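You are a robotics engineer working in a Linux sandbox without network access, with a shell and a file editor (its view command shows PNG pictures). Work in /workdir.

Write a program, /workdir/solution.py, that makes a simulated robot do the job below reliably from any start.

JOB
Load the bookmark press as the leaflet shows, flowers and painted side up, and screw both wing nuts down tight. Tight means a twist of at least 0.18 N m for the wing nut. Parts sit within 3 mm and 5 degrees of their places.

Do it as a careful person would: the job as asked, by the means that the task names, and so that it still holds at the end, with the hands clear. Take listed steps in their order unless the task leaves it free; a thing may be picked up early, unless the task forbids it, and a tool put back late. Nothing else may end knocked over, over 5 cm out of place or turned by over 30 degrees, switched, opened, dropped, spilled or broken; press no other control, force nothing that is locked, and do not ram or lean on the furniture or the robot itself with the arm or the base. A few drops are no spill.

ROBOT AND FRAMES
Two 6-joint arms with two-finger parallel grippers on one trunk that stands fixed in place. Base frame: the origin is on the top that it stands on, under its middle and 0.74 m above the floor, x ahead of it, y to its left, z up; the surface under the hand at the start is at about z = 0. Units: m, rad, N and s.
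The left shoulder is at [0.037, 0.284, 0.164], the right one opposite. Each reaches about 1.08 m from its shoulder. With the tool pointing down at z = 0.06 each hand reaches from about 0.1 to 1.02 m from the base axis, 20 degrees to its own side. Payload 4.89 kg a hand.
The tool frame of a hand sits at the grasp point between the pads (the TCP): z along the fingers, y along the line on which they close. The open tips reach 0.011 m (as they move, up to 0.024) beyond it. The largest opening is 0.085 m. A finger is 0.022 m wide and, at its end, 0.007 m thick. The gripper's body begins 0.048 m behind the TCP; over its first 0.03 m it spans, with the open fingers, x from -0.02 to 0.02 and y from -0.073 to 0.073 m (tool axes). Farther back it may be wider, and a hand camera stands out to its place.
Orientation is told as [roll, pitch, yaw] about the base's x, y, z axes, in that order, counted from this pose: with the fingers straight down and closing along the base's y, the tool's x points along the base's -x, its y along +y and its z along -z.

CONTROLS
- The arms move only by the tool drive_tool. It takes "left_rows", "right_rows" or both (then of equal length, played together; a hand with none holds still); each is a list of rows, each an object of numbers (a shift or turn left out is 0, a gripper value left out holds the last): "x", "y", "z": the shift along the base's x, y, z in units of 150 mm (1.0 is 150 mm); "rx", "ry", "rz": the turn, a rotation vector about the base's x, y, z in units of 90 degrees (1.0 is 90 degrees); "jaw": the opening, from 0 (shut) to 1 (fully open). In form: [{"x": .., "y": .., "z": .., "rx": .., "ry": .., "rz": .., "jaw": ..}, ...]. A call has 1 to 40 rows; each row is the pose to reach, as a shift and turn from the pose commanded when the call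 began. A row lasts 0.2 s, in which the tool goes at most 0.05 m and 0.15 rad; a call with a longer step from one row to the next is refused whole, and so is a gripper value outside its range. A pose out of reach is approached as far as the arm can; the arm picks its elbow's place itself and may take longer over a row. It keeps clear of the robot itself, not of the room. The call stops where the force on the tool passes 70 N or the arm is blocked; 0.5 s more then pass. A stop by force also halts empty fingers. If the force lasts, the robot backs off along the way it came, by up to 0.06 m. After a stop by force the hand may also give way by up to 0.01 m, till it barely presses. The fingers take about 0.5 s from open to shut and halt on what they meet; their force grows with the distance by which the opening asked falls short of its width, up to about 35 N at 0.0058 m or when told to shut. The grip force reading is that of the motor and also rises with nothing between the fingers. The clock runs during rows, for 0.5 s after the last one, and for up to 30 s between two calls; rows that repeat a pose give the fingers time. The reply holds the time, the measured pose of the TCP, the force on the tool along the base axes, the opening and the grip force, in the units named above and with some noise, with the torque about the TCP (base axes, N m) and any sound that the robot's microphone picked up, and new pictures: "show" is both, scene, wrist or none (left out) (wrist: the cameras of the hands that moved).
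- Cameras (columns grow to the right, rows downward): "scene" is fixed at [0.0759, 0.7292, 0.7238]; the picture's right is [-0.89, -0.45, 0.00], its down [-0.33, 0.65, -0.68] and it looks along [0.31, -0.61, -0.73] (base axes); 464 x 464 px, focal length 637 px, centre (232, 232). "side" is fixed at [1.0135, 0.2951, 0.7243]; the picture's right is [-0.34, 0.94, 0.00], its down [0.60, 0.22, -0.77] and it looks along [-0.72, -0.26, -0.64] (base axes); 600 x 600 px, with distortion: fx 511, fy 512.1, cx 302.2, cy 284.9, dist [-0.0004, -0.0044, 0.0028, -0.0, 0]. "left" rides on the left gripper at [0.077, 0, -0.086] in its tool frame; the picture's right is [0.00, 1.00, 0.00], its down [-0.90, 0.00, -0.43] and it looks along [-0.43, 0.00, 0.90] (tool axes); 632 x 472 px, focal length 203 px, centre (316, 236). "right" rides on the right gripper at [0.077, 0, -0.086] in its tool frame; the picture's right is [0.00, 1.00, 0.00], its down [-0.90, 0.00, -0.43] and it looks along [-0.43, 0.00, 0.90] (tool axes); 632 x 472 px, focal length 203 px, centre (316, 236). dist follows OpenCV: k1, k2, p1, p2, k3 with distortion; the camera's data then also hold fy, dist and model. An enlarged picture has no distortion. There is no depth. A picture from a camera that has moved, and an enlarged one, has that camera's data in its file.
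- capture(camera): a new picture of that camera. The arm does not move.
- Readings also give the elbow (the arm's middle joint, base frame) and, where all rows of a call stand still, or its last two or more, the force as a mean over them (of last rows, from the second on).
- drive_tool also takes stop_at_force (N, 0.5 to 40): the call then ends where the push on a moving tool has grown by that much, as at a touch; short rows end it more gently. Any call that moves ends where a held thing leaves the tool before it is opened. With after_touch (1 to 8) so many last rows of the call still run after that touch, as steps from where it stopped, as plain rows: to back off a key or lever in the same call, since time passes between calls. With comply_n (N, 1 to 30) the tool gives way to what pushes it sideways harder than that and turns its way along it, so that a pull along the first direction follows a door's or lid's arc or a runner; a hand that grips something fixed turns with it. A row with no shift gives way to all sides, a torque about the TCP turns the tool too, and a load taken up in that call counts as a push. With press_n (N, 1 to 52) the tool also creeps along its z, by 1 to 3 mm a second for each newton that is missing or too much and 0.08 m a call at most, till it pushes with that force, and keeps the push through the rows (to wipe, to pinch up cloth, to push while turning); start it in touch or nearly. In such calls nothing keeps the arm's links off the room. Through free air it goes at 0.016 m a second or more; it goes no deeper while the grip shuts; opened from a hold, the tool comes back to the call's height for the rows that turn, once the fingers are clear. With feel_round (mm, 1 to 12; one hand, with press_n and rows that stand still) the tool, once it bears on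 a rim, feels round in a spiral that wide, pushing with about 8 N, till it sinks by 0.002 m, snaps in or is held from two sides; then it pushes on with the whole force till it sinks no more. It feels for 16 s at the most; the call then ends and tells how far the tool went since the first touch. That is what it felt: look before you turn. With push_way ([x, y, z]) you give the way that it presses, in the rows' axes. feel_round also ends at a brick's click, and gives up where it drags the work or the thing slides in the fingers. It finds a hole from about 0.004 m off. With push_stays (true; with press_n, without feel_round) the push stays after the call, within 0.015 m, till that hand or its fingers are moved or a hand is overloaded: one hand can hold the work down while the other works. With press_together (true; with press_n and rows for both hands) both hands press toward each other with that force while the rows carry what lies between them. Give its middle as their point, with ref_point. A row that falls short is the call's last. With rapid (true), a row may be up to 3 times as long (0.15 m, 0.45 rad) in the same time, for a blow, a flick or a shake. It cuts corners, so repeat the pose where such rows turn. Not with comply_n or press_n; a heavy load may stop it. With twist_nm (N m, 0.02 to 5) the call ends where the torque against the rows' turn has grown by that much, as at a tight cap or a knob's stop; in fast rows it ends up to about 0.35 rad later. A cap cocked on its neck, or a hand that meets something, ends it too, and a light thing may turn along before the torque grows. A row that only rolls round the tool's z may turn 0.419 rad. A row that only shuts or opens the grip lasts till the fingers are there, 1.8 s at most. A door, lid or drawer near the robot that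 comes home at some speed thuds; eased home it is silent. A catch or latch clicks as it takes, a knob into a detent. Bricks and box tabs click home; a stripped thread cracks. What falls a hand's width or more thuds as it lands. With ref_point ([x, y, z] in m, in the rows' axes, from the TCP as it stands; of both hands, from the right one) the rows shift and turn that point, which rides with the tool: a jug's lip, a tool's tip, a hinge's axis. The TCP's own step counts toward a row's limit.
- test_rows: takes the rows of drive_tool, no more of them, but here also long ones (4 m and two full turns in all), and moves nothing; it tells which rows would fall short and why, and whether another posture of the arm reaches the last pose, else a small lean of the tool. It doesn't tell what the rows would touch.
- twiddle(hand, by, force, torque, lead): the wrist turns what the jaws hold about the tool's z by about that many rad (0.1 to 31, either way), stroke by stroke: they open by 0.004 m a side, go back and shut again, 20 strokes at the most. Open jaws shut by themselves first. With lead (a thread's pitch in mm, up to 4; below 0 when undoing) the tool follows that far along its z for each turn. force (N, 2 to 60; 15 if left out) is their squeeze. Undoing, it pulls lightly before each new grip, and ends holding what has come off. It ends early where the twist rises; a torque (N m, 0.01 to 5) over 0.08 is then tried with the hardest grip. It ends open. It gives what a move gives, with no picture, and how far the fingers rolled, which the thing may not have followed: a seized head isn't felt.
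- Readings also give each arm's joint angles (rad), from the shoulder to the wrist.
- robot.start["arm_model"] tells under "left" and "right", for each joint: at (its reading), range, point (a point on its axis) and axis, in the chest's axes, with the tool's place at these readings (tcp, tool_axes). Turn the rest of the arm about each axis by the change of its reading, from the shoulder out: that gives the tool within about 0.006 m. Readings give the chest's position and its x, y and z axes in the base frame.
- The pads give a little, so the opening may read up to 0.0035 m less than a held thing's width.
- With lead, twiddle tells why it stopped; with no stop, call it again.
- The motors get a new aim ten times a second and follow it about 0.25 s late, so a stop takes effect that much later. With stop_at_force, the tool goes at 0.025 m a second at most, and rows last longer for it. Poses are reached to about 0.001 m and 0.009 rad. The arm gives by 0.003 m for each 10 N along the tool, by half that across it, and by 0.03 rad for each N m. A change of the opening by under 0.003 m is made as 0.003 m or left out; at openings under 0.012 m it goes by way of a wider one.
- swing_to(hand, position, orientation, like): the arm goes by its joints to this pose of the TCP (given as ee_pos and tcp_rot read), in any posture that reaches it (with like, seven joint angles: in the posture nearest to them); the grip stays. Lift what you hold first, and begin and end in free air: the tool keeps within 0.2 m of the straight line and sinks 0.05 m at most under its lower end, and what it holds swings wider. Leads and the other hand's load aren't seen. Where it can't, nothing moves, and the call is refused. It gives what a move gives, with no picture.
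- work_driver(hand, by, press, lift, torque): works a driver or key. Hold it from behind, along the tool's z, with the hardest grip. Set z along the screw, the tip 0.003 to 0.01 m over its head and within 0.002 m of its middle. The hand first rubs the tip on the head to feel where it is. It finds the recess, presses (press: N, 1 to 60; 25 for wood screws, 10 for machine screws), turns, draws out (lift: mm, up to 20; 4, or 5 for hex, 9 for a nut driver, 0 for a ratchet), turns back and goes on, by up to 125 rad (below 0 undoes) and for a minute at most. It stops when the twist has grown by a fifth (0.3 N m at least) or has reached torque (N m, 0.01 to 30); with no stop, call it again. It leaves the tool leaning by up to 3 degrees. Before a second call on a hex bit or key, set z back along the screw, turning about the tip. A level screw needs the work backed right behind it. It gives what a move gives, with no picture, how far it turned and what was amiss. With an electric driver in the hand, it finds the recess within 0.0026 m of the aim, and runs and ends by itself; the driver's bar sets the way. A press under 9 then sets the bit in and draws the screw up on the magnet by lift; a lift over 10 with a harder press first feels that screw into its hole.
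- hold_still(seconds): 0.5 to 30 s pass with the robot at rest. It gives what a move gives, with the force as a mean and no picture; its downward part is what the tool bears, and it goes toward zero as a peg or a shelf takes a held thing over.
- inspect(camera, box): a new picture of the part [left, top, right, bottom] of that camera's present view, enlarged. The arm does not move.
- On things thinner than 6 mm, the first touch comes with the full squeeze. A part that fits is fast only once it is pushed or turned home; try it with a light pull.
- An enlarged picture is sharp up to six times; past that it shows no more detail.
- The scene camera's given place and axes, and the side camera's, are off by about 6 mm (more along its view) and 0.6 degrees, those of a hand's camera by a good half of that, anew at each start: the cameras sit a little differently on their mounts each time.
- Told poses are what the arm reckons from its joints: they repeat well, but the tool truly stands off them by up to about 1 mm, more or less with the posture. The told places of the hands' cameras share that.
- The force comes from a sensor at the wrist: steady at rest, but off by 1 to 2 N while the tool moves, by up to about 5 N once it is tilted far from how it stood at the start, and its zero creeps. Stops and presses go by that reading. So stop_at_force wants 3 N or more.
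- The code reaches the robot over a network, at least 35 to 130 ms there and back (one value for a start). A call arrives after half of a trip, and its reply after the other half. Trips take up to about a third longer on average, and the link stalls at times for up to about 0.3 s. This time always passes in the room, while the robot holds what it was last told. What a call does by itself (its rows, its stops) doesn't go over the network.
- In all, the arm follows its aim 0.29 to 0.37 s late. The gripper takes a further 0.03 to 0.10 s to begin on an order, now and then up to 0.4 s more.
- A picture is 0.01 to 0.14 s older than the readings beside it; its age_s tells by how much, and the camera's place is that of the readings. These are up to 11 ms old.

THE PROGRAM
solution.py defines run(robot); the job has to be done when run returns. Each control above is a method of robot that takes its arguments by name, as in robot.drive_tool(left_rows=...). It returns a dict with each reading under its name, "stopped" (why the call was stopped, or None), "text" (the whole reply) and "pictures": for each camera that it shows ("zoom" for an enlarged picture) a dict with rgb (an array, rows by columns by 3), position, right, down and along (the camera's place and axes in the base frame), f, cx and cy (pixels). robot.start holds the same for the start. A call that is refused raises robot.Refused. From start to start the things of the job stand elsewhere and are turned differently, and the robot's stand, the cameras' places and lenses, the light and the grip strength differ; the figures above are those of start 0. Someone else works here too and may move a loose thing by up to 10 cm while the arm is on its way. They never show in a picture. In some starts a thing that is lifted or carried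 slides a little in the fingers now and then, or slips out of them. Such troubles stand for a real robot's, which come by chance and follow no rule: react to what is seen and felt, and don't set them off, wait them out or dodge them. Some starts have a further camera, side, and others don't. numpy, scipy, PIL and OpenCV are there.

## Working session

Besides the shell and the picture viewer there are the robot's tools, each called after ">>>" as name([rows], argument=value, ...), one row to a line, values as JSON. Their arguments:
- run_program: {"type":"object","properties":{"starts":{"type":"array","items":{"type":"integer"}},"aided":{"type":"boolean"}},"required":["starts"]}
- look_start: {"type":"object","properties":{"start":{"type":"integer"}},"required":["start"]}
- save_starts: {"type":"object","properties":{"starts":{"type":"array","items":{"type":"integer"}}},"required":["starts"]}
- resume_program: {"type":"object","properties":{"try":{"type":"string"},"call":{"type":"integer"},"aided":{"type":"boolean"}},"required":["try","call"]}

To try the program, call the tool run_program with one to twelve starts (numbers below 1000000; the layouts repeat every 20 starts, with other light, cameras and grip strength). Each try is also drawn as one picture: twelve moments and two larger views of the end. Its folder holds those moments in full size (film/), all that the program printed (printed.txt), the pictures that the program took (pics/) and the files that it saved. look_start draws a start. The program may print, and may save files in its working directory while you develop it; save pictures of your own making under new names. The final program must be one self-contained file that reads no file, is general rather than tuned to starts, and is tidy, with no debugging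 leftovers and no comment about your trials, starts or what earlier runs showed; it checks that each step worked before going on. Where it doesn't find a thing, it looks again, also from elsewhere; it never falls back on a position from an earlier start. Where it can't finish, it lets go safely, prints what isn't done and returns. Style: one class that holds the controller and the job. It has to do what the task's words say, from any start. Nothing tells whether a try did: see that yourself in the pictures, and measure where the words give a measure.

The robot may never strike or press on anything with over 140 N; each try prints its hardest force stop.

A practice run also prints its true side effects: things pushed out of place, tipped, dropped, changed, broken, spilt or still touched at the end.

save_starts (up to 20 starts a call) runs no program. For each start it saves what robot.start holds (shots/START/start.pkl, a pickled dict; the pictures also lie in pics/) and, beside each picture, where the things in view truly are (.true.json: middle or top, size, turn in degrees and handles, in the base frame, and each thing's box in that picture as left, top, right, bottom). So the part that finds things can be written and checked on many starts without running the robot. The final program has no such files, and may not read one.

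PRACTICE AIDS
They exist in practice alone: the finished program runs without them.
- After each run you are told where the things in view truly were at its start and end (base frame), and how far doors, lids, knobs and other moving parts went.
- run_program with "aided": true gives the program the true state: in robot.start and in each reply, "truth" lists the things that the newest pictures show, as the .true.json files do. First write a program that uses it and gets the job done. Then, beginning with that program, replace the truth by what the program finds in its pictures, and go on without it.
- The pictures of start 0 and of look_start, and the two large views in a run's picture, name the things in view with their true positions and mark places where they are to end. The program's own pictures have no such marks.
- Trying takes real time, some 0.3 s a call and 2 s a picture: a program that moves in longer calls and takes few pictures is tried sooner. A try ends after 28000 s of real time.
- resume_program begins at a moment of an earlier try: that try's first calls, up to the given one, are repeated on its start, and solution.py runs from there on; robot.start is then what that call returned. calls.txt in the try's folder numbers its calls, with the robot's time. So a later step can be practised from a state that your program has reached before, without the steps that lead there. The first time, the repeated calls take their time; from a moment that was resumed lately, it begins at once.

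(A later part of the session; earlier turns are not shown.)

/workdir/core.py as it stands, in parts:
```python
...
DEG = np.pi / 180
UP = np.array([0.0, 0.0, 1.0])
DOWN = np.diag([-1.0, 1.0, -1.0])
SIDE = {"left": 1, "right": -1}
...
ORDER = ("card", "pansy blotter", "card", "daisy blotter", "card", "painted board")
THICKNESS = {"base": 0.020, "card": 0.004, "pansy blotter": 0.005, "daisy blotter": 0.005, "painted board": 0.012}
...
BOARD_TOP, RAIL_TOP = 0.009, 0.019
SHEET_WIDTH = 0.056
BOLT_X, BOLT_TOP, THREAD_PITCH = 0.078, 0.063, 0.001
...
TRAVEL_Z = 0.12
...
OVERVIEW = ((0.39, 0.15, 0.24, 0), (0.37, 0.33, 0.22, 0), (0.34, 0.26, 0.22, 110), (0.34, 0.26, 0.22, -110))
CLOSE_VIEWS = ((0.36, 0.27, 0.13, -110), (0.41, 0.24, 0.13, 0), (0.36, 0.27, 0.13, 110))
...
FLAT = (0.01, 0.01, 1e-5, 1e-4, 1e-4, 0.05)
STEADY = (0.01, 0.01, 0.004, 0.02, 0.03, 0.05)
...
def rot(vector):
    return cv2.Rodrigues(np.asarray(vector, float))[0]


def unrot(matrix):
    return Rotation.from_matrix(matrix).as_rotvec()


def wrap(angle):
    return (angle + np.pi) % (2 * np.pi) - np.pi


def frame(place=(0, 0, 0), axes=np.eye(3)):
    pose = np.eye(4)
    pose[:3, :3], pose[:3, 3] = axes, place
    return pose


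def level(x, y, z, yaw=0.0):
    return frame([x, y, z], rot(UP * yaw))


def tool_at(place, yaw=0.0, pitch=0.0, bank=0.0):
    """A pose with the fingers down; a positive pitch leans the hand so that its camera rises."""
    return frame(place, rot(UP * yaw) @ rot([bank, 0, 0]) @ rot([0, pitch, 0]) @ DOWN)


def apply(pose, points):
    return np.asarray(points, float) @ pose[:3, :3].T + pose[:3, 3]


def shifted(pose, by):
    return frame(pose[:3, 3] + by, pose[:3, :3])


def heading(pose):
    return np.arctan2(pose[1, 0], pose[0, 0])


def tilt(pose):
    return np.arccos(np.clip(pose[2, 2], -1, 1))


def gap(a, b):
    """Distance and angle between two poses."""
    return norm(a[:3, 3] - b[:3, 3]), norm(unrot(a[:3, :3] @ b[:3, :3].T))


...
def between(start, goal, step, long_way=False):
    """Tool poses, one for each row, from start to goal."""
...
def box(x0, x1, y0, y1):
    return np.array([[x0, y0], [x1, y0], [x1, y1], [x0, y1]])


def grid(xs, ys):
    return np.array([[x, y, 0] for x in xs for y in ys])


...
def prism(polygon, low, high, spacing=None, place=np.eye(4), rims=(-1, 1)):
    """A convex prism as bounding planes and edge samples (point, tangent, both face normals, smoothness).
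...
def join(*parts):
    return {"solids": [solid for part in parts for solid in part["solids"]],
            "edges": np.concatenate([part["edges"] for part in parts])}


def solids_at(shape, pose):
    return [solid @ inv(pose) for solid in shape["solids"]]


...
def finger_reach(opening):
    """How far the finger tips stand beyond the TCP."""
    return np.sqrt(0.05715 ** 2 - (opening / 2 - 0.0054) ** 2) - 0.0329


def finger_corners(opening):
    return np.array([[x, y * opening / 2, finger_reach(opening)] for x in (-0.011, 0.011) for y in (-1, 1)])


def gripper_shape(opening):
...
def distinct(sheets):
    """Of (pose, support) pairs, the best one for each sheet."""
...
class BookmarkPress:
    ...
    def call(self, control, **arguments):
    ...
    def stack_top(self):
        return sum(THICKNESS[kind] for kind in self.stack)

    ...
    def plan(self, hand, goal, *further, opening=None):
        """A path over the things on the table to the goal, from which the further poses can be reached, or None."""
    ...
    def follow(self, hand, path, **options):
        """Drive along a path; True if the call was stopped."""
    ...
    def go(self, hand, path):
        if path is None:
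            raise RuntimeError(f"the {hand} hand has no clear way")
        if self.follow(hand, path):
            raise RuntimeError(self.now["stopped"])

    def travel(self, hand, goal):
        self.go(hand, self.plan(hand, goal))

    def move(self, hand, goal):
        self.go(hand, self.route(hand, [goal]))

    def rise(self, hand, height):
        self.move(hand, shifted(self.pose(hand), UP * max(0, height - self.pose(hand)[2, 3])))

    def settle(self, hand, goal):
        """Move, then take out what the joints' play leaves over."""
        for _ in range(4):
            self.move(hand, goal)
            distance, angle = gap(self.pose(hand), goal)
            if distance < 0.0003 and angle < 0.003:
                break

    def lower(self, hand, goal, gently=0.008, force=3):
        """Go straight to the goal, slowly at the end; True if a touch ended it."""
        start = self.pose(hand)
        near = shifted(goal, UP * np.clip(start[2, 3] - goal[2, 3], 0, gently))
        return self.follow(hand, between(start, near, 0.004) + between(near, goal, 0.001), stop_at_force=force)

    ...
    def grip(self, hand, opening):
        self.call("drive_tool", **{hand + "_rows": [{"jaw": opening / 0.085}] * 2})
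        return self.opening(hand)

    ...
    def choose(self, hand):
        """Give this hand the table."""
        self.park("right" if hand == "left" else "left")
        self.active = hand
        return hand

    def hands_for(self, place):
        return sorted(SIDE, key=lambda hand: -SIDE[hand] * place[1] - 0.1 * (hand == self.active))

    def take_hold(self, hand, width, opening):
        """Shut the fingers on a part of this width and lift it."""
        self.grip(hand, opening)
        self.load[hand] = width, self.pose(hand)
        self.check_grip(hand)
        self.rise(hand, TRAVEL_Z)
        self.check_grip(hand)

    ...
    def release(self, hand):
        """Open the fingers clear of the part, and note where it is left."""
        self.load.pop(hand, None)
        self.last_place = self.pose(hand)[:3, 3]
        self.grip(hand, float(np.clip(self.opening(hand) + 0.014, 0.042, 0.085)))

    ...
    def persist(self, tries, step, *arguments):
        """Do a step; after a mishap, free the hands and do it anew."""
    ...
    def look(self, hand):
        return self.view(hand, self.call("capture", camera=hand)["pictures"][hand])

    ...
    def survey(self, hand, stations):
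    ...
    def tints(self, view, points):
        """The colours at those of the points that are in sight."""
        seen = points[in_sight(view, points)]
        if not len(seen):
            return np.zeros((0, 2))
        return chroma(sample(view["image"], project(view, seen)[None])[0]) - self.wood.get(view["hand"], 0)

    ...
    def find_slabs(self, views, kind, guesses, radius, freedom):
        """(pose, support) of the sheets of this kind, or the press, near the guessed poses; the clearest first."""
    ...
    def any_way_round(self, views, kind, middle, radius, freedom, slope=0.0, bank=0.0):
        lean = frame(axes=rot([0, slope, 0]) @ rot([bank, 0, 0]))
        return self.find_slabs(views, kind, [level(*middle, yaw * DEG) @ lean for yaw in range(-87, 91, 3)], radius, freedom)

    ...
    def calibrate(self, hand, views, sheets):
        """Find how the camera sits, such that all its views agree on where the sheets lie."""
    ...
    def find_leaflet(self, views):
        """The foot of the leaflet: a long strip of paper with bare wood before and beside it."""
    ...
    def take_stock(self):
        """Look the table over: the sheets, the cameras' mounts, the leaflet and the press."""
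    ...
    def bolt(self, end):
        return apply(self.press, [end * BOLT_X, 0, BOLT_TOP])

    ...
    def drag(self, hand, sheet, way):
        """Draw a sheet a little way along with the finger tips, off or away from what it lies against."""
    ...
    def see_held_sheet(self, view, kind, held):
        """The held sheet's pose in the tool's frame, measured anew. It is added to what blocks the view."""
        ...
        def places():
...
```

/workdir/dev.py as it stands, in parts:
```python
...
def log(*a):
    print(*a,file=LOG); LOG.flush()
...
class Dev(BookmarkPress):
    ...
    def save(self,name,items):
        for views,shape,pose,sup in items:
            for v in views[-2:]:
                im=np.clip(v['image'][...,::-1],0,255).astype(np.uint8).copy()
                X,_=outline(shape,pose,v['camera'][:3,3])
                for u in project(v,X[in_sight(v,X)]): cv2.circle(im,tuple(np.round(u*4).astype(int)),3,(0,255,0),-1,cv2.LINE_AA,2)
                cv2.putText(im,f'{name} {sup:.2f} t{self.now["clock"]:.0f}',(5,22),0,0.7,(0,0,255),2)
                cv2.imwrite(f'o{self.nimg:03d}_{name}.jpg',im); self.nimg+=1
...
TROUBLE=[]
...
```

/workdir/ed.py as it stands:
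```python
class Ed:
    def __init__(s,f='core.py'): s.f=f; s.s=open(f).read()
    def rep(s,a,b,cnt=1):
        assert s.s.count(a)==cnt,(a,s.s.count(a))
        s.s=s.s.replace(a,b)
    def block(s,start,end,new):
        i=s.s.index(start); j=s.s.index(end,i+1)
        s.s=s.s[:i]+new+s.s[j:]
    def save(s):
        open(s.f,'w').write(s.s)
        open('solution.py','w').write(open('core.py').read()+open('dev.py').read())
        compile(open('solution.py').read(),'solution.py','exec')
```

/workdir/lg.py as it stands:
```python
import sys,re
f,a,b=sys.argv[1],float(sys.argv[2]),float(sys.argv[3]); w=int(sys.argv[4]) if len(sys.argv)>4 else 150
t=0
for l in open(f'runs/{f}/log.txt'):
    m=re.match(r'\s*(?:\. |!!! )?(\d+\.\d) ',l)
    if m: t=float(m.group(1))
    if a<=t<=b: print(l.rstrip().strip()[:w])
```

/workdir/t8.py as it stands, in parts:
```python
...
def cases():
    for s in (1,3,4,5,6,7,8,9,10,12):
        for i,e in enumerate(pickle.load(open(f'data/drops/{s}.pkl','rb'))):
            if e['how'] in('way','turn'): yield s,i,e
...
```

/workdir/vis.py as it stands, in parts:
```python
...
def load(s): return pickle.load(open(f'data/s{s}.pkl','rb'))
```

View /workdir/start0/pics/000_side.png

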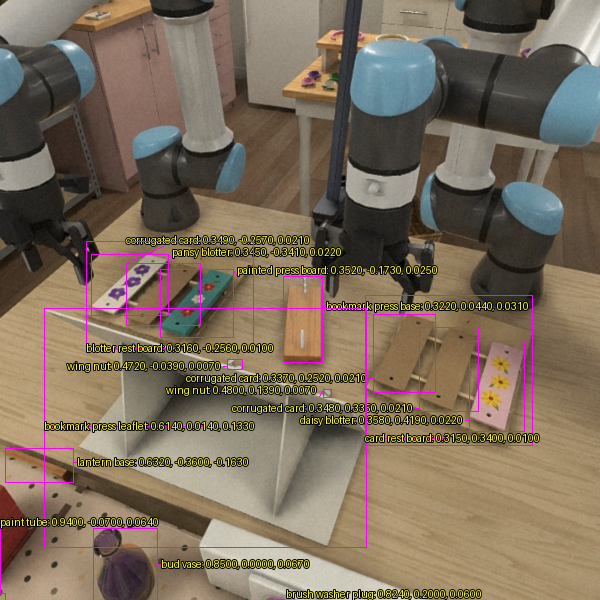

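```bash
cd /workdir; cat exp_drop.py; python3 - <<'E'
import numpy as np
from t8 import *
for s,i,e in cases():
    nm={'card':'corrugated card','painted board':'painted press board'}.get(e['kind'],e['kind'])
    T=sorted([t for t in e['truth'] if t['name']==nm],key=lambda t:norm(np.array(t['centre'])[:2]-e['place'][:2]))[0]
    loc=apply(inv(e['press']),T['centre'])
    print(s,i,e['how'],e['kind'][:5],len(e['stack']),np.round(loc*1000).astype(int),'yaw',round((T['yaw']-heading(e['press'])/DEG+90)%180-90),'tilt',T['tilt'])
print(T)
E
```

```text
def run(robot):
    d=Dev(robot); rng=np.random.default_rng(int(abs(robot.start['left_ee_pos'][0])*1e4)); out=[]
    for hand in SIDE: d.rise(hand,0.34)
    d.take_stock()
    nlay=rng.integers(0,4)
    for i,kind in enumerate(ORDER):
      try:
        place=d.places[kind].pop(0)
        hand=d.choose(d.hands_for(place)[0]); d.grip(hand,0.07)
        d.travel(hand,tool_at([np.clip(place[0]+0.04,0.35,0.42),np.clip(place[1],-.42,.42),0.17]))
        f=d.any_way_round(d.look(hand),kind,place[0],place[1],RAIL_TOP,0.12)
        sheet=min(f,key=lambda p:norm(p[:3,3]-place))
        hand,held=d.take_sheet(kind,sheet)
        if i<nlay:
            d.slip_on(hand,kind,held); d.stack.append(kind); how='laid'
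        else:
            yaw=heading(d.press)-np.copysign(np.pi/2,heading(d.press))
            cross=tool_at(apply(level(*d.press[:2,3],TRAVEL_Z,yaw),[0.03,0,0]),yaw)
            al=shifted(d.press,UP*(BOLT_TOP+0.02+THICKNESS[kind]))@inv(held)
            how=rng.choice(['way','way','turn']) if i==5 else 'way'
            if how=='turn': d.travel(hand,cross); path=d.plan(hand,al)
            else: path=d.plan(hand,cross)
            rows=d.rows(d.pose(hand),path)[:38]; k=rng.integers(0,len(rows) if i==5 else len(rows)*2//3+1)
            rows=rows[:k+1]; rows[-1]['jaw']=0.82
            d.call('drive_tool',**{hand+'_rows':rows+rows[-1:]}); d.release(hand)
      except Exception as e:
        how='err '+str(e)[:40]
        for h in SIDE:
            if h in d.load: d.release(h)
      try:
        x,y,_=d.last_place if d.last_place is not None else place; views=[]
        for yaw in (-50,0,50):
            d.travel(hand,tool_at([np.clip(x,0.33,0.42),np.clip(y,-.42,.42),0.17],yaw*DEG))
            r=d.call('capture',camera=hand); v=d.view(hand,r['pictures'][hand]); v['image']=r['pictures'][hand]['rgb']; views.append(v)
        out.append(dict(kind=kind,how=how,place=d.last_place,views=views,truth=r['truth'],press=d.press,stack=list(d.stack),wood=d.wood))
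      except Exception as e: print(e)
    pickle.dump(out,open('drops.pkl','wb'))
1 0 way card 1 [198  69  21] yaw -69 tilt 0
1 1 way pansy 1 [-152  -94   12] yaw -65 tilt 21
1 2 way card 1 [131  36   7] yaw -80 tilt 6
1 3 way daisy 1 [243  84  24] yaw -76 tilt 4
1 4 way card 1 [-257 -133   27] yaw -68 tilt 12
3 3 way daisy 3 [-244  222   22] yaw 52 tilt 0
3 4 way card 3 [ 169 -132   31] yaw 60 tilt 20
4 3 way daisy 4 [-243  202   22] yaw 55 tilt 0
4 4 way card 4 [ 269 -186   21] yaw 51 tilt 0
4 5 way paint 4 [115 -50  17] yaw 65 tilt 25
5 3 way daisy 3 [-38 184  22] yaw 59 tilt 0
5 4 way card 3 [ 167 -228   28] yaw 31 tilt 12
6 0 way card 1 [-99  75  15] yaw 64 tilt 27
6 1 way pansy 1 [ 248 -163   26] yaw 61 tilt 0
6 2 way card 1 [-160  117   21] yaw 69 tilt 0
6 3 way daisy 1 [-326  221   22] yaw 54 tilt 0
6 4 turn paint 1 [-1 47 24] yaw 56 tilt 11
7 0 way card 1 [-154  103   21] yaw 73 tilt 0
7 2 way card 1 [-258  144   21] yaw 71 tilt 0
7 3 way daisy 1 [-202  114   26] yaw 78 tilt 0
7 4 way card 1 [190 -20  33] yaw 77 tilt 0
8 2 way card 3 [103 111  12] yaw -42 tilt 13
8 3 way daisy 3 [215 336  22] yaw -20 tilt 0
8 4 way card 3 [ -41 -208   33] yaw -46 tilt 0
9 0 way card 1 [ 48 209  21] yaw 11 tilt 0
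9 1 way pansy 1 [  58 -253   29] yaw 24 tilt 5
9 2 way card 1 [ 22 158  18] yaw 48 tilt 11
9 3 way daisy 1 [ 41 394  22] yaw 4 tilt 0
10 1 way pansy 2 [ 286 -159   22] yaw 61 tilt 0
10 2 way card 2 [-98  60  19] yaw 66 tilt 19
10 3 way daisy 2 [-267  183   22] yaw 54 tilt 0
10 4 way card 2 [ 191 -102   28] yaw 63 tilt 12
12 3 way daisy 4 [-227   -5   22] yaw -86 tilt 0
12 4 way card 4 [130  12  17] yaw 86 tilt 34
{'name': 'corrugated card', 'centre': [0.384, -0.099, 0.017], 'size': [0.19, 0.056, 0.004], 'yaw': 0.0, 'tilt': 34, 'foot_top_z': [0.0, 0.035]}
```

```bash
cd /workdir; cat shots/0/pics/*side.true.json 2>/dev/null | python3 -c "
import json,sys
d=json.load(sys.stdin)
for t in (d if isinstance(d,list) else d.get('things',d)): print({k:v for k,v in t.items() if k!='box'})" | cut -c1-220; ls runs | tail -8; ls runs/024_start2 | head -50
```

```text
{'name': 'bookmark press base', 'centre': [0.322, 0.044, 0.031], 'size': [0.2, 0.07, 0.063], 'yaw': 18.0, 'tilt': 0, 'foot_top_z': [0.0, 0.063]}
{'name': 'corrugated card', 'centre': [0.337, 0.252, 0.021], 'size': [0.19, 0.056, 0.004], 'yaw': -7.0, 'tilt': 0, 'foot_top_z': [0.019, 0.023]}
{'name': 'pansy blotter', 'centre': [0.345, -0.341, 0.022], 'size': [0.19, 0.056, 0.005], 'yaw': -2.0, 'tilt': 0, 'foot_top_z': [0.019, 0.024]}
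{'name': 'corrugated card', 'centre': [0.349, -0.257, 0.021], 'size': [0.19, 0.056, 0.004], 'yaw': -2.0, 'tilt': 0, 'foot_top_z': [0.019, 0.023]}
{'name': 'daisy blotter', 'centre': [0.358, 0.419, 0.022], 'size': [0.19, 0.056, 0.005], 'yaw': -7.0, 'tilt': 0, 'foot_top_z': [0.019, 0.024]}
{'name': 'corrugated card', 'centre': [0.348, 0.335, 0.021], 'size': [0.19, 0.056, 0.004], 'yaw': -7.0, 'tilt': 0, 'foot_top_z': [0.019, 0.023]}
{'name': 'painted press board', 'centre': [0.352, -0.173, 0.025], 'size': [0.19, 0.056, 0.012], 'yaw': -2.0, 'tilt': 0, 'foot_top_z': [0.019, 0.031]}
{'name': 'wing nut', 'centre': [0.48, 0.139, 0.007], 'size': [0.032, 0.014, 0.018], 'yaw': -33.0, 'tilt': 90, 'foot_top_z': [0.0, 0.014]}
{'name': 'wing nut', 'centre': [0.472, -0.039, 0.007], 'size': [0.032, 0.014, 0.018], 'yaw': -117.0, 'tilt': 90, 'foot_top_z': [0.0, 0.014]}
{'name': 'bookmark press leaflet', 'centre': [0.614, 0.014, 0.133], 'size': [0.42, 0.193, 0.265], 'yaw': -91.0, 'tilt': 0, 'foot_top_z': [0.0, 0.265]}
{'name': 'blotter rest board', 'centre': [0.316, -0.256, 0.01], 'size': [0.24, 0.28, 0.019], 'yaw': -92.0, 'tilt': 0, 'foot_top_z': [0.0, 0.019]}
{'name': 'card rest board', 'centre': [0.315, 0.34, 0.01], 'size': [0.24, 0.28, 0.019], 'yaw': -97.0, 'tilt': 0, 'foot_top_z': [0.0, 0.019]}
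{'name': 'brush washer plug', 'centre': [0.824, 0.2, 0.06], 'size': [0.036, 0.04, 0.043], 'yaw': 90.0, 'tilt': 90, 'foot_top_z': [0.04, 0.08]}
{'name': 'bud vase', 'centre': [0.85, 0.0, 0.067], 'size': [0.068, 0.068, 0.133], 'yaw': 0.0, 'tilt': 0, 'foot_top_z': [0.0, 0.133]}
{'name': 'lantern base', 'centre': [0.632, -0.36, -0.163], 'size': [0.136, 0.138, 0.024], 'yaw': -90.0, 'tilt': 0, 'foot_top_z': [-0.175, -0.151]}
{'name': 'paint tube', 'centre': [0.94, -0.07, 0.064], 'size': [0.05, 0.033, 0.128], 'yaw': 80.0, 'tilt': 0, 'foot_top_z': [0.0, 0.128]}
022_start9
023_start0
023_start12
023_start2
024_start12
024_start2
024_start5
024_start7
calls.txt
film
film.png
log.txt
o000_find_slabs.jpg
o001_find_slabs.jpg
o002_see_held_sheet.jpg
o003_see_held_sheet.jpg
o004_see_bolt.jpg
o005_see_bolt.jpg
o006_see_held_sheet.jpg
o007_see_held_sheet.jpg
o008_see_bolt.jpg
o009_see_bolt.jpg
o010_see_bolt.jpg
o011_find_slabs.jpg
o012_find_slabs.jpg
o013_see_held_sheet.jpg
o014_see_held_sheet.jpg
o015_see_bolt.jpg
o016_see_bolt.jpg
o017_see_held_sheet.jpg
o018_see_held_sheet.jpg
o019_see_bolt.jpg
o020_see_bolt.jpg
o021_see_bolt.jpg
o022_find_slabs.jpg
o023_find_slabs.jpg
o024_see_held_sheet.jpg
o025_see_held_sheet.jpg
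o026_see_bolt.jpg
o027_see_bolt.jpg
o028_see_held_sheet.jpg
o029_see_held_sheet.jpg
o030_see_bolt.jpg
o031_see_bolt.jpg
o032_see_bolt.jpg
o033_find_slabs.jpg
o034_find_slabs.jpg
o035_find_slabs.jpg
o036_find_slabs.jpg
o037_find_slabs.jpg
o038_find_slabs.jpg
o039_find_slabs.jpg
o040_find_slabs.jpg
o041_find_slabs.jpg
o042_find_slabs.jpg
o043_find_slabs.jpg
o044_find_slabs.jpg
o045_find_slabs.jpg
```

```bash
cd /workdir; cp core.py v/core_024.py; python3 - <<'E'
from ed import Ed
e=Ed()
# leaflet first
e.rep('''        self.leaflet = None       # the middle of its foot
''','''        self.leaflet = None       # the middle of its foot
        self.stand = []           # the solid that the leaflet and its stand fill
''')
e.block('''        solids = []
        if self.leaflet is not None:''','''        if self.press is not None:
            solid = solids_at(prism(box(-0.1''','''        room += [(centres @ solid[:, :3].T + solid[:, 3]).max(1) - radii for solid in self.stand]
''')
e.rep('''"solids": solids_at(gripper_shape(self.opening(hand)), tool)}''','''"solids": solids_at(gripper_shape(self.opening(hand)), tool) + self.stand}''')
e.rep('''        self.leaflet = level(x - cell, y, 0)
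''','''        self.leaflet = level(x - cell, y, 0)
        wedge = prism(np.array([[0, 0], [0.2, 0], [0.2, 0.27], [0.155, 0.27]]), -0.22, 0.22)
        self.stand = solids_at(wedge, self.leaflet @ frame(axes=rot([np.pi / 2, 0, 0])))
        for view in views:
            view["solids"] = view["solids"] + self.stand
''')
e.block('''    def take_stock(self):''','''    def bolt(self, end):''','''    def take_stock(self):
        """Look the table over: the leaflet, the sheets, the cameras' mounts and the press."""
        surveys = {hand: self.survey(hand, OVERVIEW + CLOSE_VIEWS) for hand in SIDE}
        overviews = [view for views in surveys.values() for view in views[:len(OVERVIEW)]]
        self.wood, self.places = {}, {kind: [] for kind in ORDER}
        for hand, views in surveys.items():
            table = grid(np.arange(0.14, 0.46, 0.01), SIDE[hand] * np.arange(-0.1, 0.45, 0.01))
            self.wood[hand] = np.median(np.vstack([self.tints(view, table) for view in views[:len(OVERVIEW)]]), 0)
        self.find_leaflet(overviews)
        for hand, views in surveys.items():
            sheets = []
            for view, kind in itertools.product(views[:2], sorted(set(ORDER))):
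                middle = 0.34, 0.3 * SIDE[hand], RAIL_TOP + THICKNESS[kind]
                for pose, support in self.any_way_round([view], kind, middle, 0.24, STEADY):
                    if support > 0.57 and all(gap(pose, old)[0] > 0.05 for _, old in sheets):
                        sheets.append((kind, pose))
            sheets = self.calibrate(hand, views, sheets)
            outer = max((pose for _, pose in sheets), key=lambda pose: pose[1, 3] * SIDE[hand])
            self.stages[hand] = [apply(outer, [-0.008, -inward * SIDE[hand], 0]) for inward in (0, 0.05)]
            for kind, pose in sheets:
                self.places[kind].append(pose[:3, 3])
        self.middle = np.mean([spots[0][1] for spots in self.stages.values()])
        if not self.see_press(overviews[::len(OVERVIEW)]):
            raise RuntimeError("the press was not found")

    def see_press(self, views):
        """Find the press, about where it was or farther off; False if the views do not show it."""
        place = (0.32, self.middle) if self.press is None else self.press[:2, 3]
        found = [match for radius in (0.012, 0.06, 0.2)
                 for match in self.any_way_round(views, "press", (*place, self.stack_top()), radius, FLAT)]
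        for pose, _ in distinct(found)[:1]:
            yaw = 0 if self.press is None else heading(self.press)
            self.press = level(*pose[:2, 3], 0, yaw + wrap(2 * (heading(pose) - yaw)) / 2)
        return bool(found)

''')
e.rep('''            seen = any(self.see_press(view, self.press[:2, 3], radius) for radius in (0.01, 0.15))
            if seen and not height''','''            if self.see_press([view]) and not height''')
e.rep("self.see_press(views[0], self.press[:2, 3], 0.15)","self.see_press(views[:1])")
e.rep("self.see_press(self.look(self.active), self.press[:2, 3], 0.15)","self.see_press([self.look(self.active)])")
# straight guarded descent
e.rep('''        near = shifted(goal, UP * np.clip(start[2, 3] - goal[2, 3], 0, gently))
''','''        near = shifted(goal, (start - goal)[:3, 3] * gently / max(gap(start, goal)[0], gently))
''')
e.block('''    def drag(self, hand, sheet, way):''','''    def see_held_sheet(''','''    def drag(self, hand, sheet, side):
        """Draw a sheet with the finger tips away from what lies on this side (the sign of its y) of it."""
        way = -np.sign(side) * level(0, 0, 0, heading(sheet))[:3, 1]
        self.rise(hand, TRAVEL_Z)
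        self.grip(hand, 0.012)
        spot = apply(sheet, [0, -np.sign(side) * 0.012, 0]) + UP * finger_reach(0.012)
        touches = [tool_at(spot, heading(sheet) + turn) for turn in (np.pi / 2, -np.pi / 2)]
        self.go(hand, next(filter(None, (self.plan(hand, shifted(touch, 0.02 * UP), touch) for touch in touches)), None))
        if self.lower(hand, shifted(self.pose(hand), -0.03 * UP), 0.025):
            self.follow(hand, between(self.pose(hand), shifted(self.pose(hand), 0.04 * way), 0.002), press_n=5)
        self.last_place = self.pose(hand)[:3, 3]

    def take_sheet(self, kind, sheet):
        """Pinch a sheet by its long edges and lift it. Returns the hand and the sheet's pose in the tool's frame.

        The open finger tips feel for room beside the sheet first; if there is none, it is drawn clear.
        """
        def pinch(short):
            tool = frame([along, 0, 0], rot([-np.clip(np.arcsin(sheet[2, 1]), -slant, slant), 0, 0]) @ DOWN)
            tips = apply(tool, finger_corners(opening))[:, 2].max()
            return sheet @ tool @ frame([0, 0, tips + THICKNESS[kind] + 0.0026 - short])

        def look_again():
            for pose, _ in self.find_slabs([self.look(hand)], kind, [sheet], 0.008, STEADY)[:1]:
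                return pose if tilt(pose) > 0.03 else level(*pose[:3, 3], heading(pose))
            raise RuntimeError(f"the {kind} is no longer where it was")

        opening, banked, blocked = 0.064, abs(sheet[2, 1]) > 0.1, None
        for hand in self.hands_for(sheet[:3, 3]):
            self.grip(self.choose(hand), opening)
            for along, slant in itertools.product((0.008, -0.045, 0.045), (0, 12 * DEG)[:1 + banked]):
                for turn in (0, np.pi):
                    sheet = sheet @ level(0, 0, 0, turn)
                    path = self.plan(hand, pinch(0.05), pinch(0))
                    if path:
                        break
                else:
                    continue
                self.go(hand, path)
                sheet = look_again()
                self.settle(hand, pinch(0.02))
                unloaded = np.array(self.now[hand + "_moment"])
                self.lower(hand, pinch(0), 0.012)
                if apply(inv(sheet) @ self.pose(hand), finger_corners(opening))[:, 2].max() < -0.002:
                    self.move(hand, self.pose(hand) @ frame([0, 0, finger_reach(opening) - finger_reach(SHEET_WIDTH)]))
                    held = inv(self.pose(hand)) @ sheet
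                    self.take_hold(hand, SHEET_WIDTH, SHEET_WIDTH - 0.007)
                    return hand, held
                blocked = np.cross(UP, self.now[hand + "_moment"] - unloaded)
                self.move(hand, pinch(0.05))
            if blocked is not None:
                break
        obstacle = UP if banked else self.press[:3, 3] - sheet[:3, 3] if blocked is None else blocked
        self.drag(self.choose(self.hands_for(sheet[:3, 3])[0]), sheet, obstacle @ sheet[:3, 1])
        raise RuntimeError(f"the fingers found no room beside the {kind}")

''')
e.rep("(0.005, 0.001, 0.003, 0.03, 0.05, 0.01)","(0.005, 0.002, 0.003, 0.06, 0.05, 0.01)")
e.rep("self.persist(6, self.lay, kind)","self.persist(10, self.lay, kind)")
e.save()
E
cat > exp_drop2.py <<'E'

class Dropper(Dev):
    """drops each sheet at random moments of the carry, to practise the recovery"""
    def slip_on(self,hand,kind,held):
        self.count[len(self.stack)]=self.count.get(len(self.stack),0)+1
        if self.count[len(self.stack)]>2: return super().slip_on(hand,kind,held)
        rng=self.rng
        h=self.see_held_sheet(self.look(hand),kind,held); log('HELD',np.round(unrot(DOWN@h[:3,:3])/DEG,1),np.round(h[:3,3]*1000,1),'was',np.round(unrot(DOWN@held[:3,:3])/DEG,1),np.round(held[:3,3]*1000,1))
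        yaw=heading(self.press)-np.copysign(np.pi/2,heading(self.press))
        cross=tool_at(apply(level(*self.press[:2,3],TRAVEL_Z,yaw),[0.03,0,0]),yaw)
        al=shifted(self.press,UP*(BOLT_TOP+0.008+THICKNESS[kind]))@inv(held)
        how=rng.choice(['way','way','turn'])
        if how=='turn': self.travel(hand,cross); path=self.plan(hand,al)
        else: path=self.plan(hand,cross)
        if path is None: raise RuntimeError('exp no path')
        rows=self.rows(self.pose(hand),path)[:38]; k=rng.integers(0,len(rows))
        rows=rows[:k+1]; rows[-1]['jaw']=0.82
        self.call('drive_tool',**{hand+'_rows':rows+rows[-1:]}); self.release(hand)
        log('DROPPED',self.now['clock'],kind,how,k)
        raise RuntimeError('D')
    def fasten(self): self.tight={-1,1}; self.nuts=[1,-1]
    def tighten(self,end): pass
def run(robot):
    d=Dropper(robot); d.count={}; d.rng=np.random.default_rng(int(abs(robot.start['left_ee_pos'][0])*1e4)+SEED)
    try: d.run()
    except Exception: log(traceback.format_exc()); print(traceback.format_exc()[-600:])
    print('; '.join(t for t in TROUBLE if not t.endswith(': D'))[:700])
SEED=0
E
cat core.py dev.py exp_drop2.py > solution.py
```

```text
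(no output)
```

>>> run_program(starts=[1,5,6,8], aided=true)

```text
start 1: the program ran to its end; ended at 984 s after 691 calls; force stops 0; side effects: none; picture: runs/025_start1/film.png
truly, at the start (base frame, m): bookmark press base middle [0.302, 0.061, 0.031], turned -112.0 degrees; corrugated card middle [0.313, 0.275, 0.021], turned 0.0 degrees; pansy blotter middle [0.334, -0.338, 0.022], turned 4.0 degrees; corrugated card middle [0.329, -0.254, 0.021], turned 4.0 degrees; daisy blotter middle [0.314, 0.443, 0.022], turned 0.0 degrees; corrugated card middle [0.314, 0.359, 0.021], turned 0.0 degrees; painted press board middle [0.324, -0.17, 0.025], turned 4.0 degrees; wing nut middle [0.102, 0.225, 0.007], turned -131.0 degrees; wing nut middle [0.37, -0.081, 0.007], turned 98.0 degrees; bookmark press leaflet middle [0.563, 0.036, 0.133], turned -88.0 degrees; pencil sharpener crank middle [0.887, -0.21, 0.119], turned to -0.0 degrees (shut 0.0, open 360.0); brush washer plug middle [0.774, 0.2, 0.06], turned 90.0 degrees; card rest board middle [0.281, 0.359, 0.01], turned -90.0 degrees; paint tube middle [0.89, -0.07, 0.064], turned 80.0 degrees; brush washer cord middle [0.813, 0.195, 0.009]; bud vase middle [0.8, 0.0, 0.067], turned 0.0 degrees
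truly, at the end (base frame, m): bookmark press base middle [0.302, 0.062, 0.031], turned -112.0 degrees; corrugated card middle [0.313, 0.275, 0.021], turned 0.0 degrees; pansy blotter middle [0.334, -0.338, 0.022], turned 4.0 degrees; corrugated card middle [0.349, 0.032, 0.013], turned 68.0 degrees; daisy blotter middle [0.314, 0.443, 0.022], turned 0.0 degrees; corrugated card middle [0.314, 0.359, 0.021], turned 0.0 degrees; painted press board middle [0.324, -0.17, 0.025], turned 4.0 degrees; wing nut middle [0.102, 0.225, 0.007], turned -131.0 degrees; wing nut middle [0.37, -0.081, 0.007], turned 98.0 degrees
truly, parts that move: pencil sharpener crank turns from 0 (shut) to 360 (open) degrees: -0 at the start, -0 to -0 on the way, -0 at the end
Stopped: the left hand fell short of its goal.
Not done: lay the card, lay the pansy blotter, lay the card, lay the daisy blotter, lay the card, lay the painted board, screw a wing nut tight, screw a wing nut tight.
241 drag: the left hand fell short of its goal; 344 drag: the left hand fell short of its goal; 448 drag: the left hand fell short of its goal; 553 drag: the left hand fell short of its goal; 657 drag: the left hand fell short of its goal; 762 drag: the left hand fell short of its goal; 866 drag: the left hand fell short of its goal; 971 drag: the left hand fell short of its goal

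start 5: the program ran to its end; ended at 796 s after 711 calls; force stops 0; side effects: none; picture: runs/025_start5/film.png
truly, at the start (base frame, m): bookmark press base middle [0.29, 0.061, 0.031], turned 159.0 degrees; corrugated card middle [0.371, 0.235, 0.021], turned 9.0 degrees; pansy blotter middle [0.375, -0.327, 0.022], turned 4.0 degrees; corrugated card middle [0.369, -0.243, 0.021], turned 4.0 degrees; daisy blotter middle [0.344, 0.401, 0.022], turned 9.0 degrees; corrugated card middle [0.358, 0.318, 0.021], turned 9.0 degrees; painted press board middle [0.362, -0.159, 0.025], turned 4.0 degrees; wing nut middle [0.384, 0.487, 0.007], turned 83.0 degrees; wing nut middle [0.219, -0.128, 0.011], turned 8.0 degrees; bookmark press leaflet middle [0.616, 0.008, 0.133], turned -91.0 degrees; blotter rest board middle [0.336, -0.246, 0.01], turned -86.0 degrees; card rest board middle [0.325, 0.313, 0.01], turned -81.0 degrees; bud vase middle [0.85, 0.0, 0.067], turned 0.0 degrees
truly, at the end (base frame, m): bookmark press base middle [0.29, 0.061, 0.031], turned 159.0 degrees; corrugated card middle [0.29, 0.061, 0.04], turned -21.0 degrees; pansy blotter middle [0.29, 0.061, 0.026], turned -21.0 degrees; corrugated card middle [0.29, 0.06, 0.022], turned -21.0 degrees; daisy blotter middle [0.289, 0.06, 0.035], turned -21.0 degrees; corrugated card middle [0.29, 0.061, 0.031], turned -21.0 degrees; painted press board middle [0.289, 0.061, 0.048], turned -22.0 degrees; wing nut middle [0.384, 0.487, 0.007], turned 83.0 degrees; wing nut middle [0.219, -0.128, 0.011], turned 9.0 degrees; card rest board middle [0.325, 0.313, 0.01], turned -81.0 degrees
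The press is loaded and both wing nuts are tight.

start 6: the program ran to its end; ended at 1223 s after 966 calls; force stops 0; side effects: none; picture: runs/025_start6/film.png
truly, at the start (base frame, m): bookmark press base middle [0.324, -0.051, 0.031], turned 126.0 degrees; corrugated card middle [0.313, 0.173, 0.021], turned 1.0 degrees; pansy blotter middle [0.338, -0.419, 0.022], turned 0.0 degrees; corrugated card middle [0.338, -0.335, 0.021], turned 0.0 degrees; daisy blotter middle [0.311, 0.341, 0.022], turned 1.0 degrees; corrugated card middle [0.312, 0.257, 0.021], turned 1.0 degrees; painted press board middle [0.338, -0.251, 0.025], turned 0.0 degrees; wing nut middle [0.182, 0.004, 0.007], turned -53.0 degrees; wing nut middle [0.142, -0.227, 0.007], turned -46.0 degrees; bookmark press leaflet middle [0.569, -0.049, 0.133], turned -91.0 degrees; bud vase middle [0.8, -0.1, 0.067], turned 0.0 degrees; blotter rest board middle [0.305, -0.335, 0.01], turned -90.0 degrees; brush washer bowl middle [0.91, 0.102, 0.083], turned 90.0 degrees; brush washer scrub mat middle [0.91, 0.1, 0.057], turned to -0.0 degrees (shut 0.0, open 360.0); paint tube middle [0.89, -0.11, 0.064], turned 90.0 degrees
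truly, at the end (base frame, m): bookmark press base middle [0.325, -0.05, 0.031], turned 126.0 degrees; corrugated card middle [0.325, -0.05, 0.04], turned -54.0 degrees; pansy blotter middle [0.326, -0.051, 0.026], turned -54.0 degrees; corrugated card middle [0.326, -0.051, 0.022], turned -54.0 degrees; daisy blotter middle [0.325, -0.052, 0.035], turned -54.0 degrees; corrugated card middle [0.325, -0.051, 0.031], turned -54.0 degrees; painted press board middle [0.326, -0.05, 0.048], turned -54.0 degrees; wing nut middle [0.182, 0.004, 0.007], turned -53.0 degrees; wing nut middle [0.142, -0.227, 0.007], turned -46.0 degrees
truly, parts that move: brush washer scrub mat turns from 0 (shut) to 360 (open) degrees: -0 at the start, -0 to -0 on the way, -0 at the end
The press is loaded and both wing nuts are tight.
424 slip_on: stopped in row 11 (right hand): the held thing left the tool; the commanded pose is now the measured one; 734 drag: the left hand fell short of its goal; 839 drag: the left hand fell short of its goal; 950 drag: the left hand fell short of its goal; 982 take_sheet: stopped in row 4 (left hand): the held thing left the tool; the commanded pose is now the measured one; 1166 take_sheet: stopped in row 4 (right hand): the held thing left the tool; the commanded pose is now the measured one

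start 8: the program ran to its end; ended at 924 s after 698 calls; force stops 0; side effects: none; picture: runs/025_start8/film.png
truly, at the start (base frame, m): bookmark press base middle [0.261, -0.128, 0.031], turned -155.0 degrees; corrugated card middle [0.332, 0.104, 0.021], turned 6.0 degrees; pansy blotter middle [0.317, -0.481, 0.022], turned -6.0 degrees; corrugated card middle [0.325, -0.397, 0.021], turned -6.0 degrees; daisy blotter middle [0.316, 0.271, 0.022], turned 6.0 degrees; corrugated card middle [0.324, 0.187, 0.021], turned 6.0 degrees; painted press board middle [0.333, -0.313, 0.025], turned -6.0 degrees; wing nut middle [0.361, 0.004, 0.007], turned -10.0 degrees; wing nut middle [0.196, -0.42, 0.016], turned -82.0 degrees; bookmark press leaflet middle [0.568, -0.1, 0.133], turned -91.0 degrees; brush washer plug middle [0.774, 0.05, 0.06], turned 90.0 degrees; card rest board middle [0.291, 0.184, 0.01], turned -84.0 degrees; bud vase middle [0.8, -0.15, 0.067], turned 0.0 degrees; brush washer cord middle [0.813, 0.045, 0.009]; lid rest board middle [0.505, 0.0, -0.164], turned -90.0 degrees
truly, at the end (base frame, m): bookmark press base middle [0.261, -0.128, 0.031], turned -155.0 degrees; corrugated card middle [0.332, 0.104, 0.021], turned 6.0 degrees; pansy blotter middle [0.282, -0.185, 0.013], turned 25.0 degrees; corrugated card middle [0.259, -0.127, 0.022], turned 25.0 degrees; daisy blotter middle [0.316, 0.271, 0.022], turned 6.0 degrees; corrugated card middle [0.324, 0.187, 0.021], turned 6.0 degrees; painted press board middle [0.333, -0.313, 0.025], turned -6.0 degrees; wing nut middle [0.361, 0.004, 0.007], turned -10.0 degrees; wing nut middle [0.196, -0.418, 0.016], turned -82.0 degrees
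truly, parts that move: pencil sharpener shavings tray slides from 0 (shut) to 55 (open) mm: 0 at the start, 0 to 0 on the way, 0 at the end
Stopped: the right hand fell short of its goal.
Not done: lay the pansy blotter, lay the card, lay the daisy blotter, lay the card, lay the painted board, screw a wing nut tight, screw a wing nut tight.
376 drag: the right hand fell short of its goal; 473 drag: the right hand fell short of its goal; 505 take_sheet: stopped in row 2 (right hand): the held thing left the tool; the commanded pose is now the measured one; 535 take_sheet: the right hand does not hold its part; 629 drag: the right hand fell short of its goal; 723 drag: the right hand fell short of its goal; 818 drag: the right hand fell short of its goal; 913 drag: the right hand fell short of its goal
```

```bash
cd /workdir; python3 lg.py 025_start1 100 250 170 | grep -v "^-> find_slabs" | head -50; echo; python3 lg.py 025_start8 270 540 170 | grep -v "^-> find_slabs" | head -70
```

```text
106.3 take_sheet card [327.4 -207.0 32.2 h0.2 t16.4]
. 122.5 {'stop_at_force': 3}  [0.3351, -0.2105, 0.0434] 0.009 F [0.6, 1.0, 0.5] Mz 0.04 w 0.0636 []
-> take_sheet  (right [7.8 0.1 13.3 h-179.7 t179.6])
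-> see_held_sheet  [8.2 0.1 13.6 h-179.9 t179.2] [0.77, 0.75]
HELD [ 0.8 -0.3 -0.1] [ 8.2  0.1 13.6] was [-0.4  0.1 -0.3] [ 7.8  0.1 13.3]
DROPPED 133.3 card turn 11
!!! 133.3 lay D
135.3 lay card
TRUTH corrugated card (0.348, 0.032, 0.014) 68.0 25
136.8 find_sheet card
-> find_sheet  [348.2 32.0 15.2 h67.8 t24.8]
148.9 take_sheet card [348.2 32.0 15.2 h67.8 t24.8]
. 170.1 {'stop_at_force': 3} row 12 (left hand): F by as muc [0.3581, 0.0364, 0.0314] 1.176 F [-0.4, 0.4, 1.8] Mz 0.04 w 0.0644 []
. 179.6 {'stop_at_force': 3} row 7 (left hand): F by as much [0.3547, 0.0378, 0.0295] 1.18 F [0.5, 0.3, 0.9] Mz 0.02 w 0.0644 []
. 190.0 {'stop_at_force': 3} row 12 (left hand): F by as muc [0.3386, -0.0127, 0.0317] 1.18 F [-0.2, 0.3, 1.4] Mz 0.04 w 0.0644 []
. 199.6 {'stop_at_force': 3} row 8 (left hand): F by as much [0.3343, -0.0109, 0.0299] 1.181 F [-0.2, 0.1, 1.2] Mz 0.02 w 0.0644 []
. 209.9 {'stop_at_force': 3} row 11 (left hand): F by as muc [0.3717, 0.0701, 0.0318] 1.178 F [0.3, -0.1, 0.6] Mz 0.04 w 0.0644 []
. 219.5 {'stop_at_force': 3} row 7 (left hand): F by as much [0.3681, 0.0711, 0.0299] 1.18 F [-0.4, -0.2, 0.8] Mz 0.01 w 0.0644 []
220.6 drag left [347.9 31.5 15.3 h67.6 t24.8] 0.4189
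. 235.7 {'stop_at_force': 3} row 16 (left hand): F by as muc [0.3581, 0.0267, 0.0393] 2.753 F [0.0, -0.6, 0.1] Mz -0.01 w 0.0116 []
. 240.7 {'press_n': 5}  [0.3948, 0.0122, 0.024] 2.753 F [-2.7, 2.4, 5.9] Mz 0.0 w 0.0116 []
!!! 240.7 drag the left hand fell short of its goal
245.5 lay card
245.5 find_sheet card
TRUTH corrugated card (0.348, 0.032, 0.013) 68.0 24
-> find_sheet  [349.0 31.9 15.4 h67.7 t24.4]

. 274.2 {'stop_at_force': 3}  [0.2683, -0.1266, 0.0778] 0.368 F [0.4, 0.1, 0.5] Mz 0.02 w 0.0639 []
-> take_sheet  (right [7.0 0.2 11.4 h-179.8 t179.7])
-> see_held_sheet  [7.2 -0.7 11.6 h-179.9 t179.8] [0.81, 0.77]
HELD [-0.1 -0.2 -0.1] [ 7.2 -0.7 11.6] was [ 0.3 -0.1 -0.2] [ 7.   0.2 11.4]
DROPPED 281.9 pansy blotter way 2
!!! 281.9 lay D
284.1 lay pansy blotter
TRUTH pansy blotter (0.278, -0.178, 0.015) 24.0 26
285.9 find_sheet pansy blotter
-> find_sheet  [278.0 -179.1 16.4 h24.5 t25.9]
293.3 take_sheet pansy blotter [278.0 -179.1 16.4 h24.5 t25.9]
. 309.3 {'stop_at_force': 3} row 10 (right hand): F by as mu [0.2891, -0.1822, 0.0323] 0.431 F [-0.2, 1.2, 1.0] Mz 0.06 w 0.0639 []
. 319.0 {'stop_at_force': 3} row 5 (right hand): F by as muc [0.2867, -0.1797, 0.033] 0.426 F [0.1, 0.6, 1.0] Mz 0.04 w 0.0639 []
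TRUTH pansy blotter (0.278, -0.178, 0.014) 24.0 26
. 329.5 {'stop_at_force': 3} row 10 (right hand): F by as mu [0.2409, -0.2045, 0.0323] 0.433 F [-0.2, 0.7, 0.5] Mz 0.04 w 0.0639 []
. 339.1 {'stop_at_force': 3} row 4 (right hand): F by as muc [0.2391, -0.2017, 0.0331] 0.428 F [-0.2, 0.6, 1.0] Mz -0.01 w 0.0639 []
. 349.8 {'stop_at_force': 3} row 10 (right hand): F by as mu [0.3229, -0.1674, 0.0323] 0.427 F [-0.4, 0.5, 1.1] Mz 0.0 w 0.0639 []
. 359.3 {'stop_at_force': 3} row 4 (right hand): F by as muc [0.3208, -0.1644, 0.0325] 0.428 F [-0.4, 0.3, 1.3] Mz 0.02 w 0.0639 []
360.4 drag right [278.4 -179.2 16.7 h24.5 t25.9] 0.4373
. 371.2 {'stop_at_force': 3} row 15 (right hand): F by as mu [0.2828, -0.189, 0.0407] 2.002 F [-0.1, -0.2, 1.5] Mz 0.0 w 0.012 []
. 376.3 {'press_n': 5}  [0.2995, -0.2242, 0.0242] 2.0 F [-1.2, 1.7, 3.9] Mz -0.02 w 0.012 []
!!! 376.3 drag the right hand fell short of its goal
381.7 lay pansy blotter
381.7 find_sheet pansy blotter
TRUTH pansy blotter (0.278, -0.179, 0.014) 25.0 25
TRUTH corrugated card (0.26, -0.127, 0.022) 25.0 0
-> find_sheet  [278.2 -179.5 16.2 h24.6 t24.8]
390.0 take_sheet pansy blotter [278.2 -179.5 16.2 h24.6 t24.8]
. 406.1 {'stop_at_force': 3} row 11 (right hand): F by as mu [0.2895, -0.1835, 0.032] 0.431 F [-0.4, 0.5, 0.9] Mz 0.03 w 0.0639 []
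. 415.7 {'stop_at_force': 3} row 4 (right hand): F by as muc [0.2883, -0.1796, 0.0337] 0.438 F [0.3, 0.4, 1.1] Mz 0.01 w 0.0639 []
. 426.4 {'stop_at_force': 3} row 10 (right hand): F by as mu [0.2401, -0.2056, 0.0321] 0.429 F [0.1, 0.9, 0.9] Mz 0.06 w 0.0639 []
. 435.8 {'stop_at_force': 3} row 4 (right hand): F by as muc [0.2395, -0.2021, 0.0334] 0.431 F [-0.1, 0.8, 0.6] Mz 0.0 w 0.0639 []
. 446.4 {'stop_at_force': 3} row 9 (right hand): F by as muc [0.3231, -0.1679, 0.0322] 0.431 F [-0.3, 1.3, 0.7] Mz 0.04 w 0.0639 []
. 456.0 {'stop_at_force': 3} row 4 (right hand): F by as muc [0.3217, -0.1647, 0.0334] 0.428 F [-0.1, 0.1, 1.4] Mz 0.0 w 0.0639 []
457.1 drag right [278.7 -180.0 16.2 h24.7 t25.3] 0.4267
. 467.8 {'stop_at_force': 3} row 15 (right hand): F by as mu [0.2834, -0.1891, 0.0404] 1.998 F [0.1, -0.1, 1.4] Mz 0.01 w 0.0115 []
. 472.9 {'press_n': 5}  [0.3, -0.2256, 0.0242] 1.998 F [-2.1, 0.2, 4.5] Mz -0.03 w 0.0115 []
!!! 472.9 drag the right hand fell short of its goal
478.0 lay pansy blotter
478.0 find_sheet pansy blotter
-> find_sheet  [277.9 -179.5 14.5 h24.7 t20.9]
486.4 take_sheet pansy blotter [277.9 -179.5 14.5 h24.7 t20.9]
. 500.7 {'stop_at_force': 3} row 12 (right hand): F by as mu [0.2878, -0.1809, 0.0303] 0.422 F [-0.5, 0.8, 1.4] Mz 0.02 w 0.0644 []
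. 505.0 {} row 2 (right hand): the held thing left the tool [0.2878, -0.1818, 0.0814] 0.424 F [-0.2, 0.7, 0.4] Mz 0.01 w 0.0488 []
!!! 505.0 take_sheet stopped in row 2 (right hand): the held thing left the tool; the commanded pose is now the measured one
508.5 lay pansy blotter
508.5 find_sheet pansy blotter
TRUTH pansy blotter (0.279, -0.181, 0.014) 25.0 24
-> find_sheet  [278.4 -180.9 14.5 h24.7 t19.2]
516.6 take_sheet pansy blotter [278.4 -180.9 14.5 h24.7 t19.2]
. 531.2 {'stop_at_force': 3} row 13 (right hand): F by as mu [0.2881, -0.1831, 0.0293] 0.426 F [0.4, 1.0, 1.0] Mz 0.03 w 0.0644 []
. 534.7 {} row 2 (right hand): the held thing left the tool [0.289, -0.1833, 0.0356] 0.431 F [-2.0, 2.1, 6.3] Mz 0.03 w 0.0471 []
!!! 534.7 take_sheet the right hand does not hold its part
539.5 lay pansy blotter
539.5 find_sheet pansy blotter
TRUTH pansy blotter (0.281, -0.184, 0.013) 24.0 22
-> find_sheet  [281.2 -184.5 15.3 h24.5 t21.6]
```

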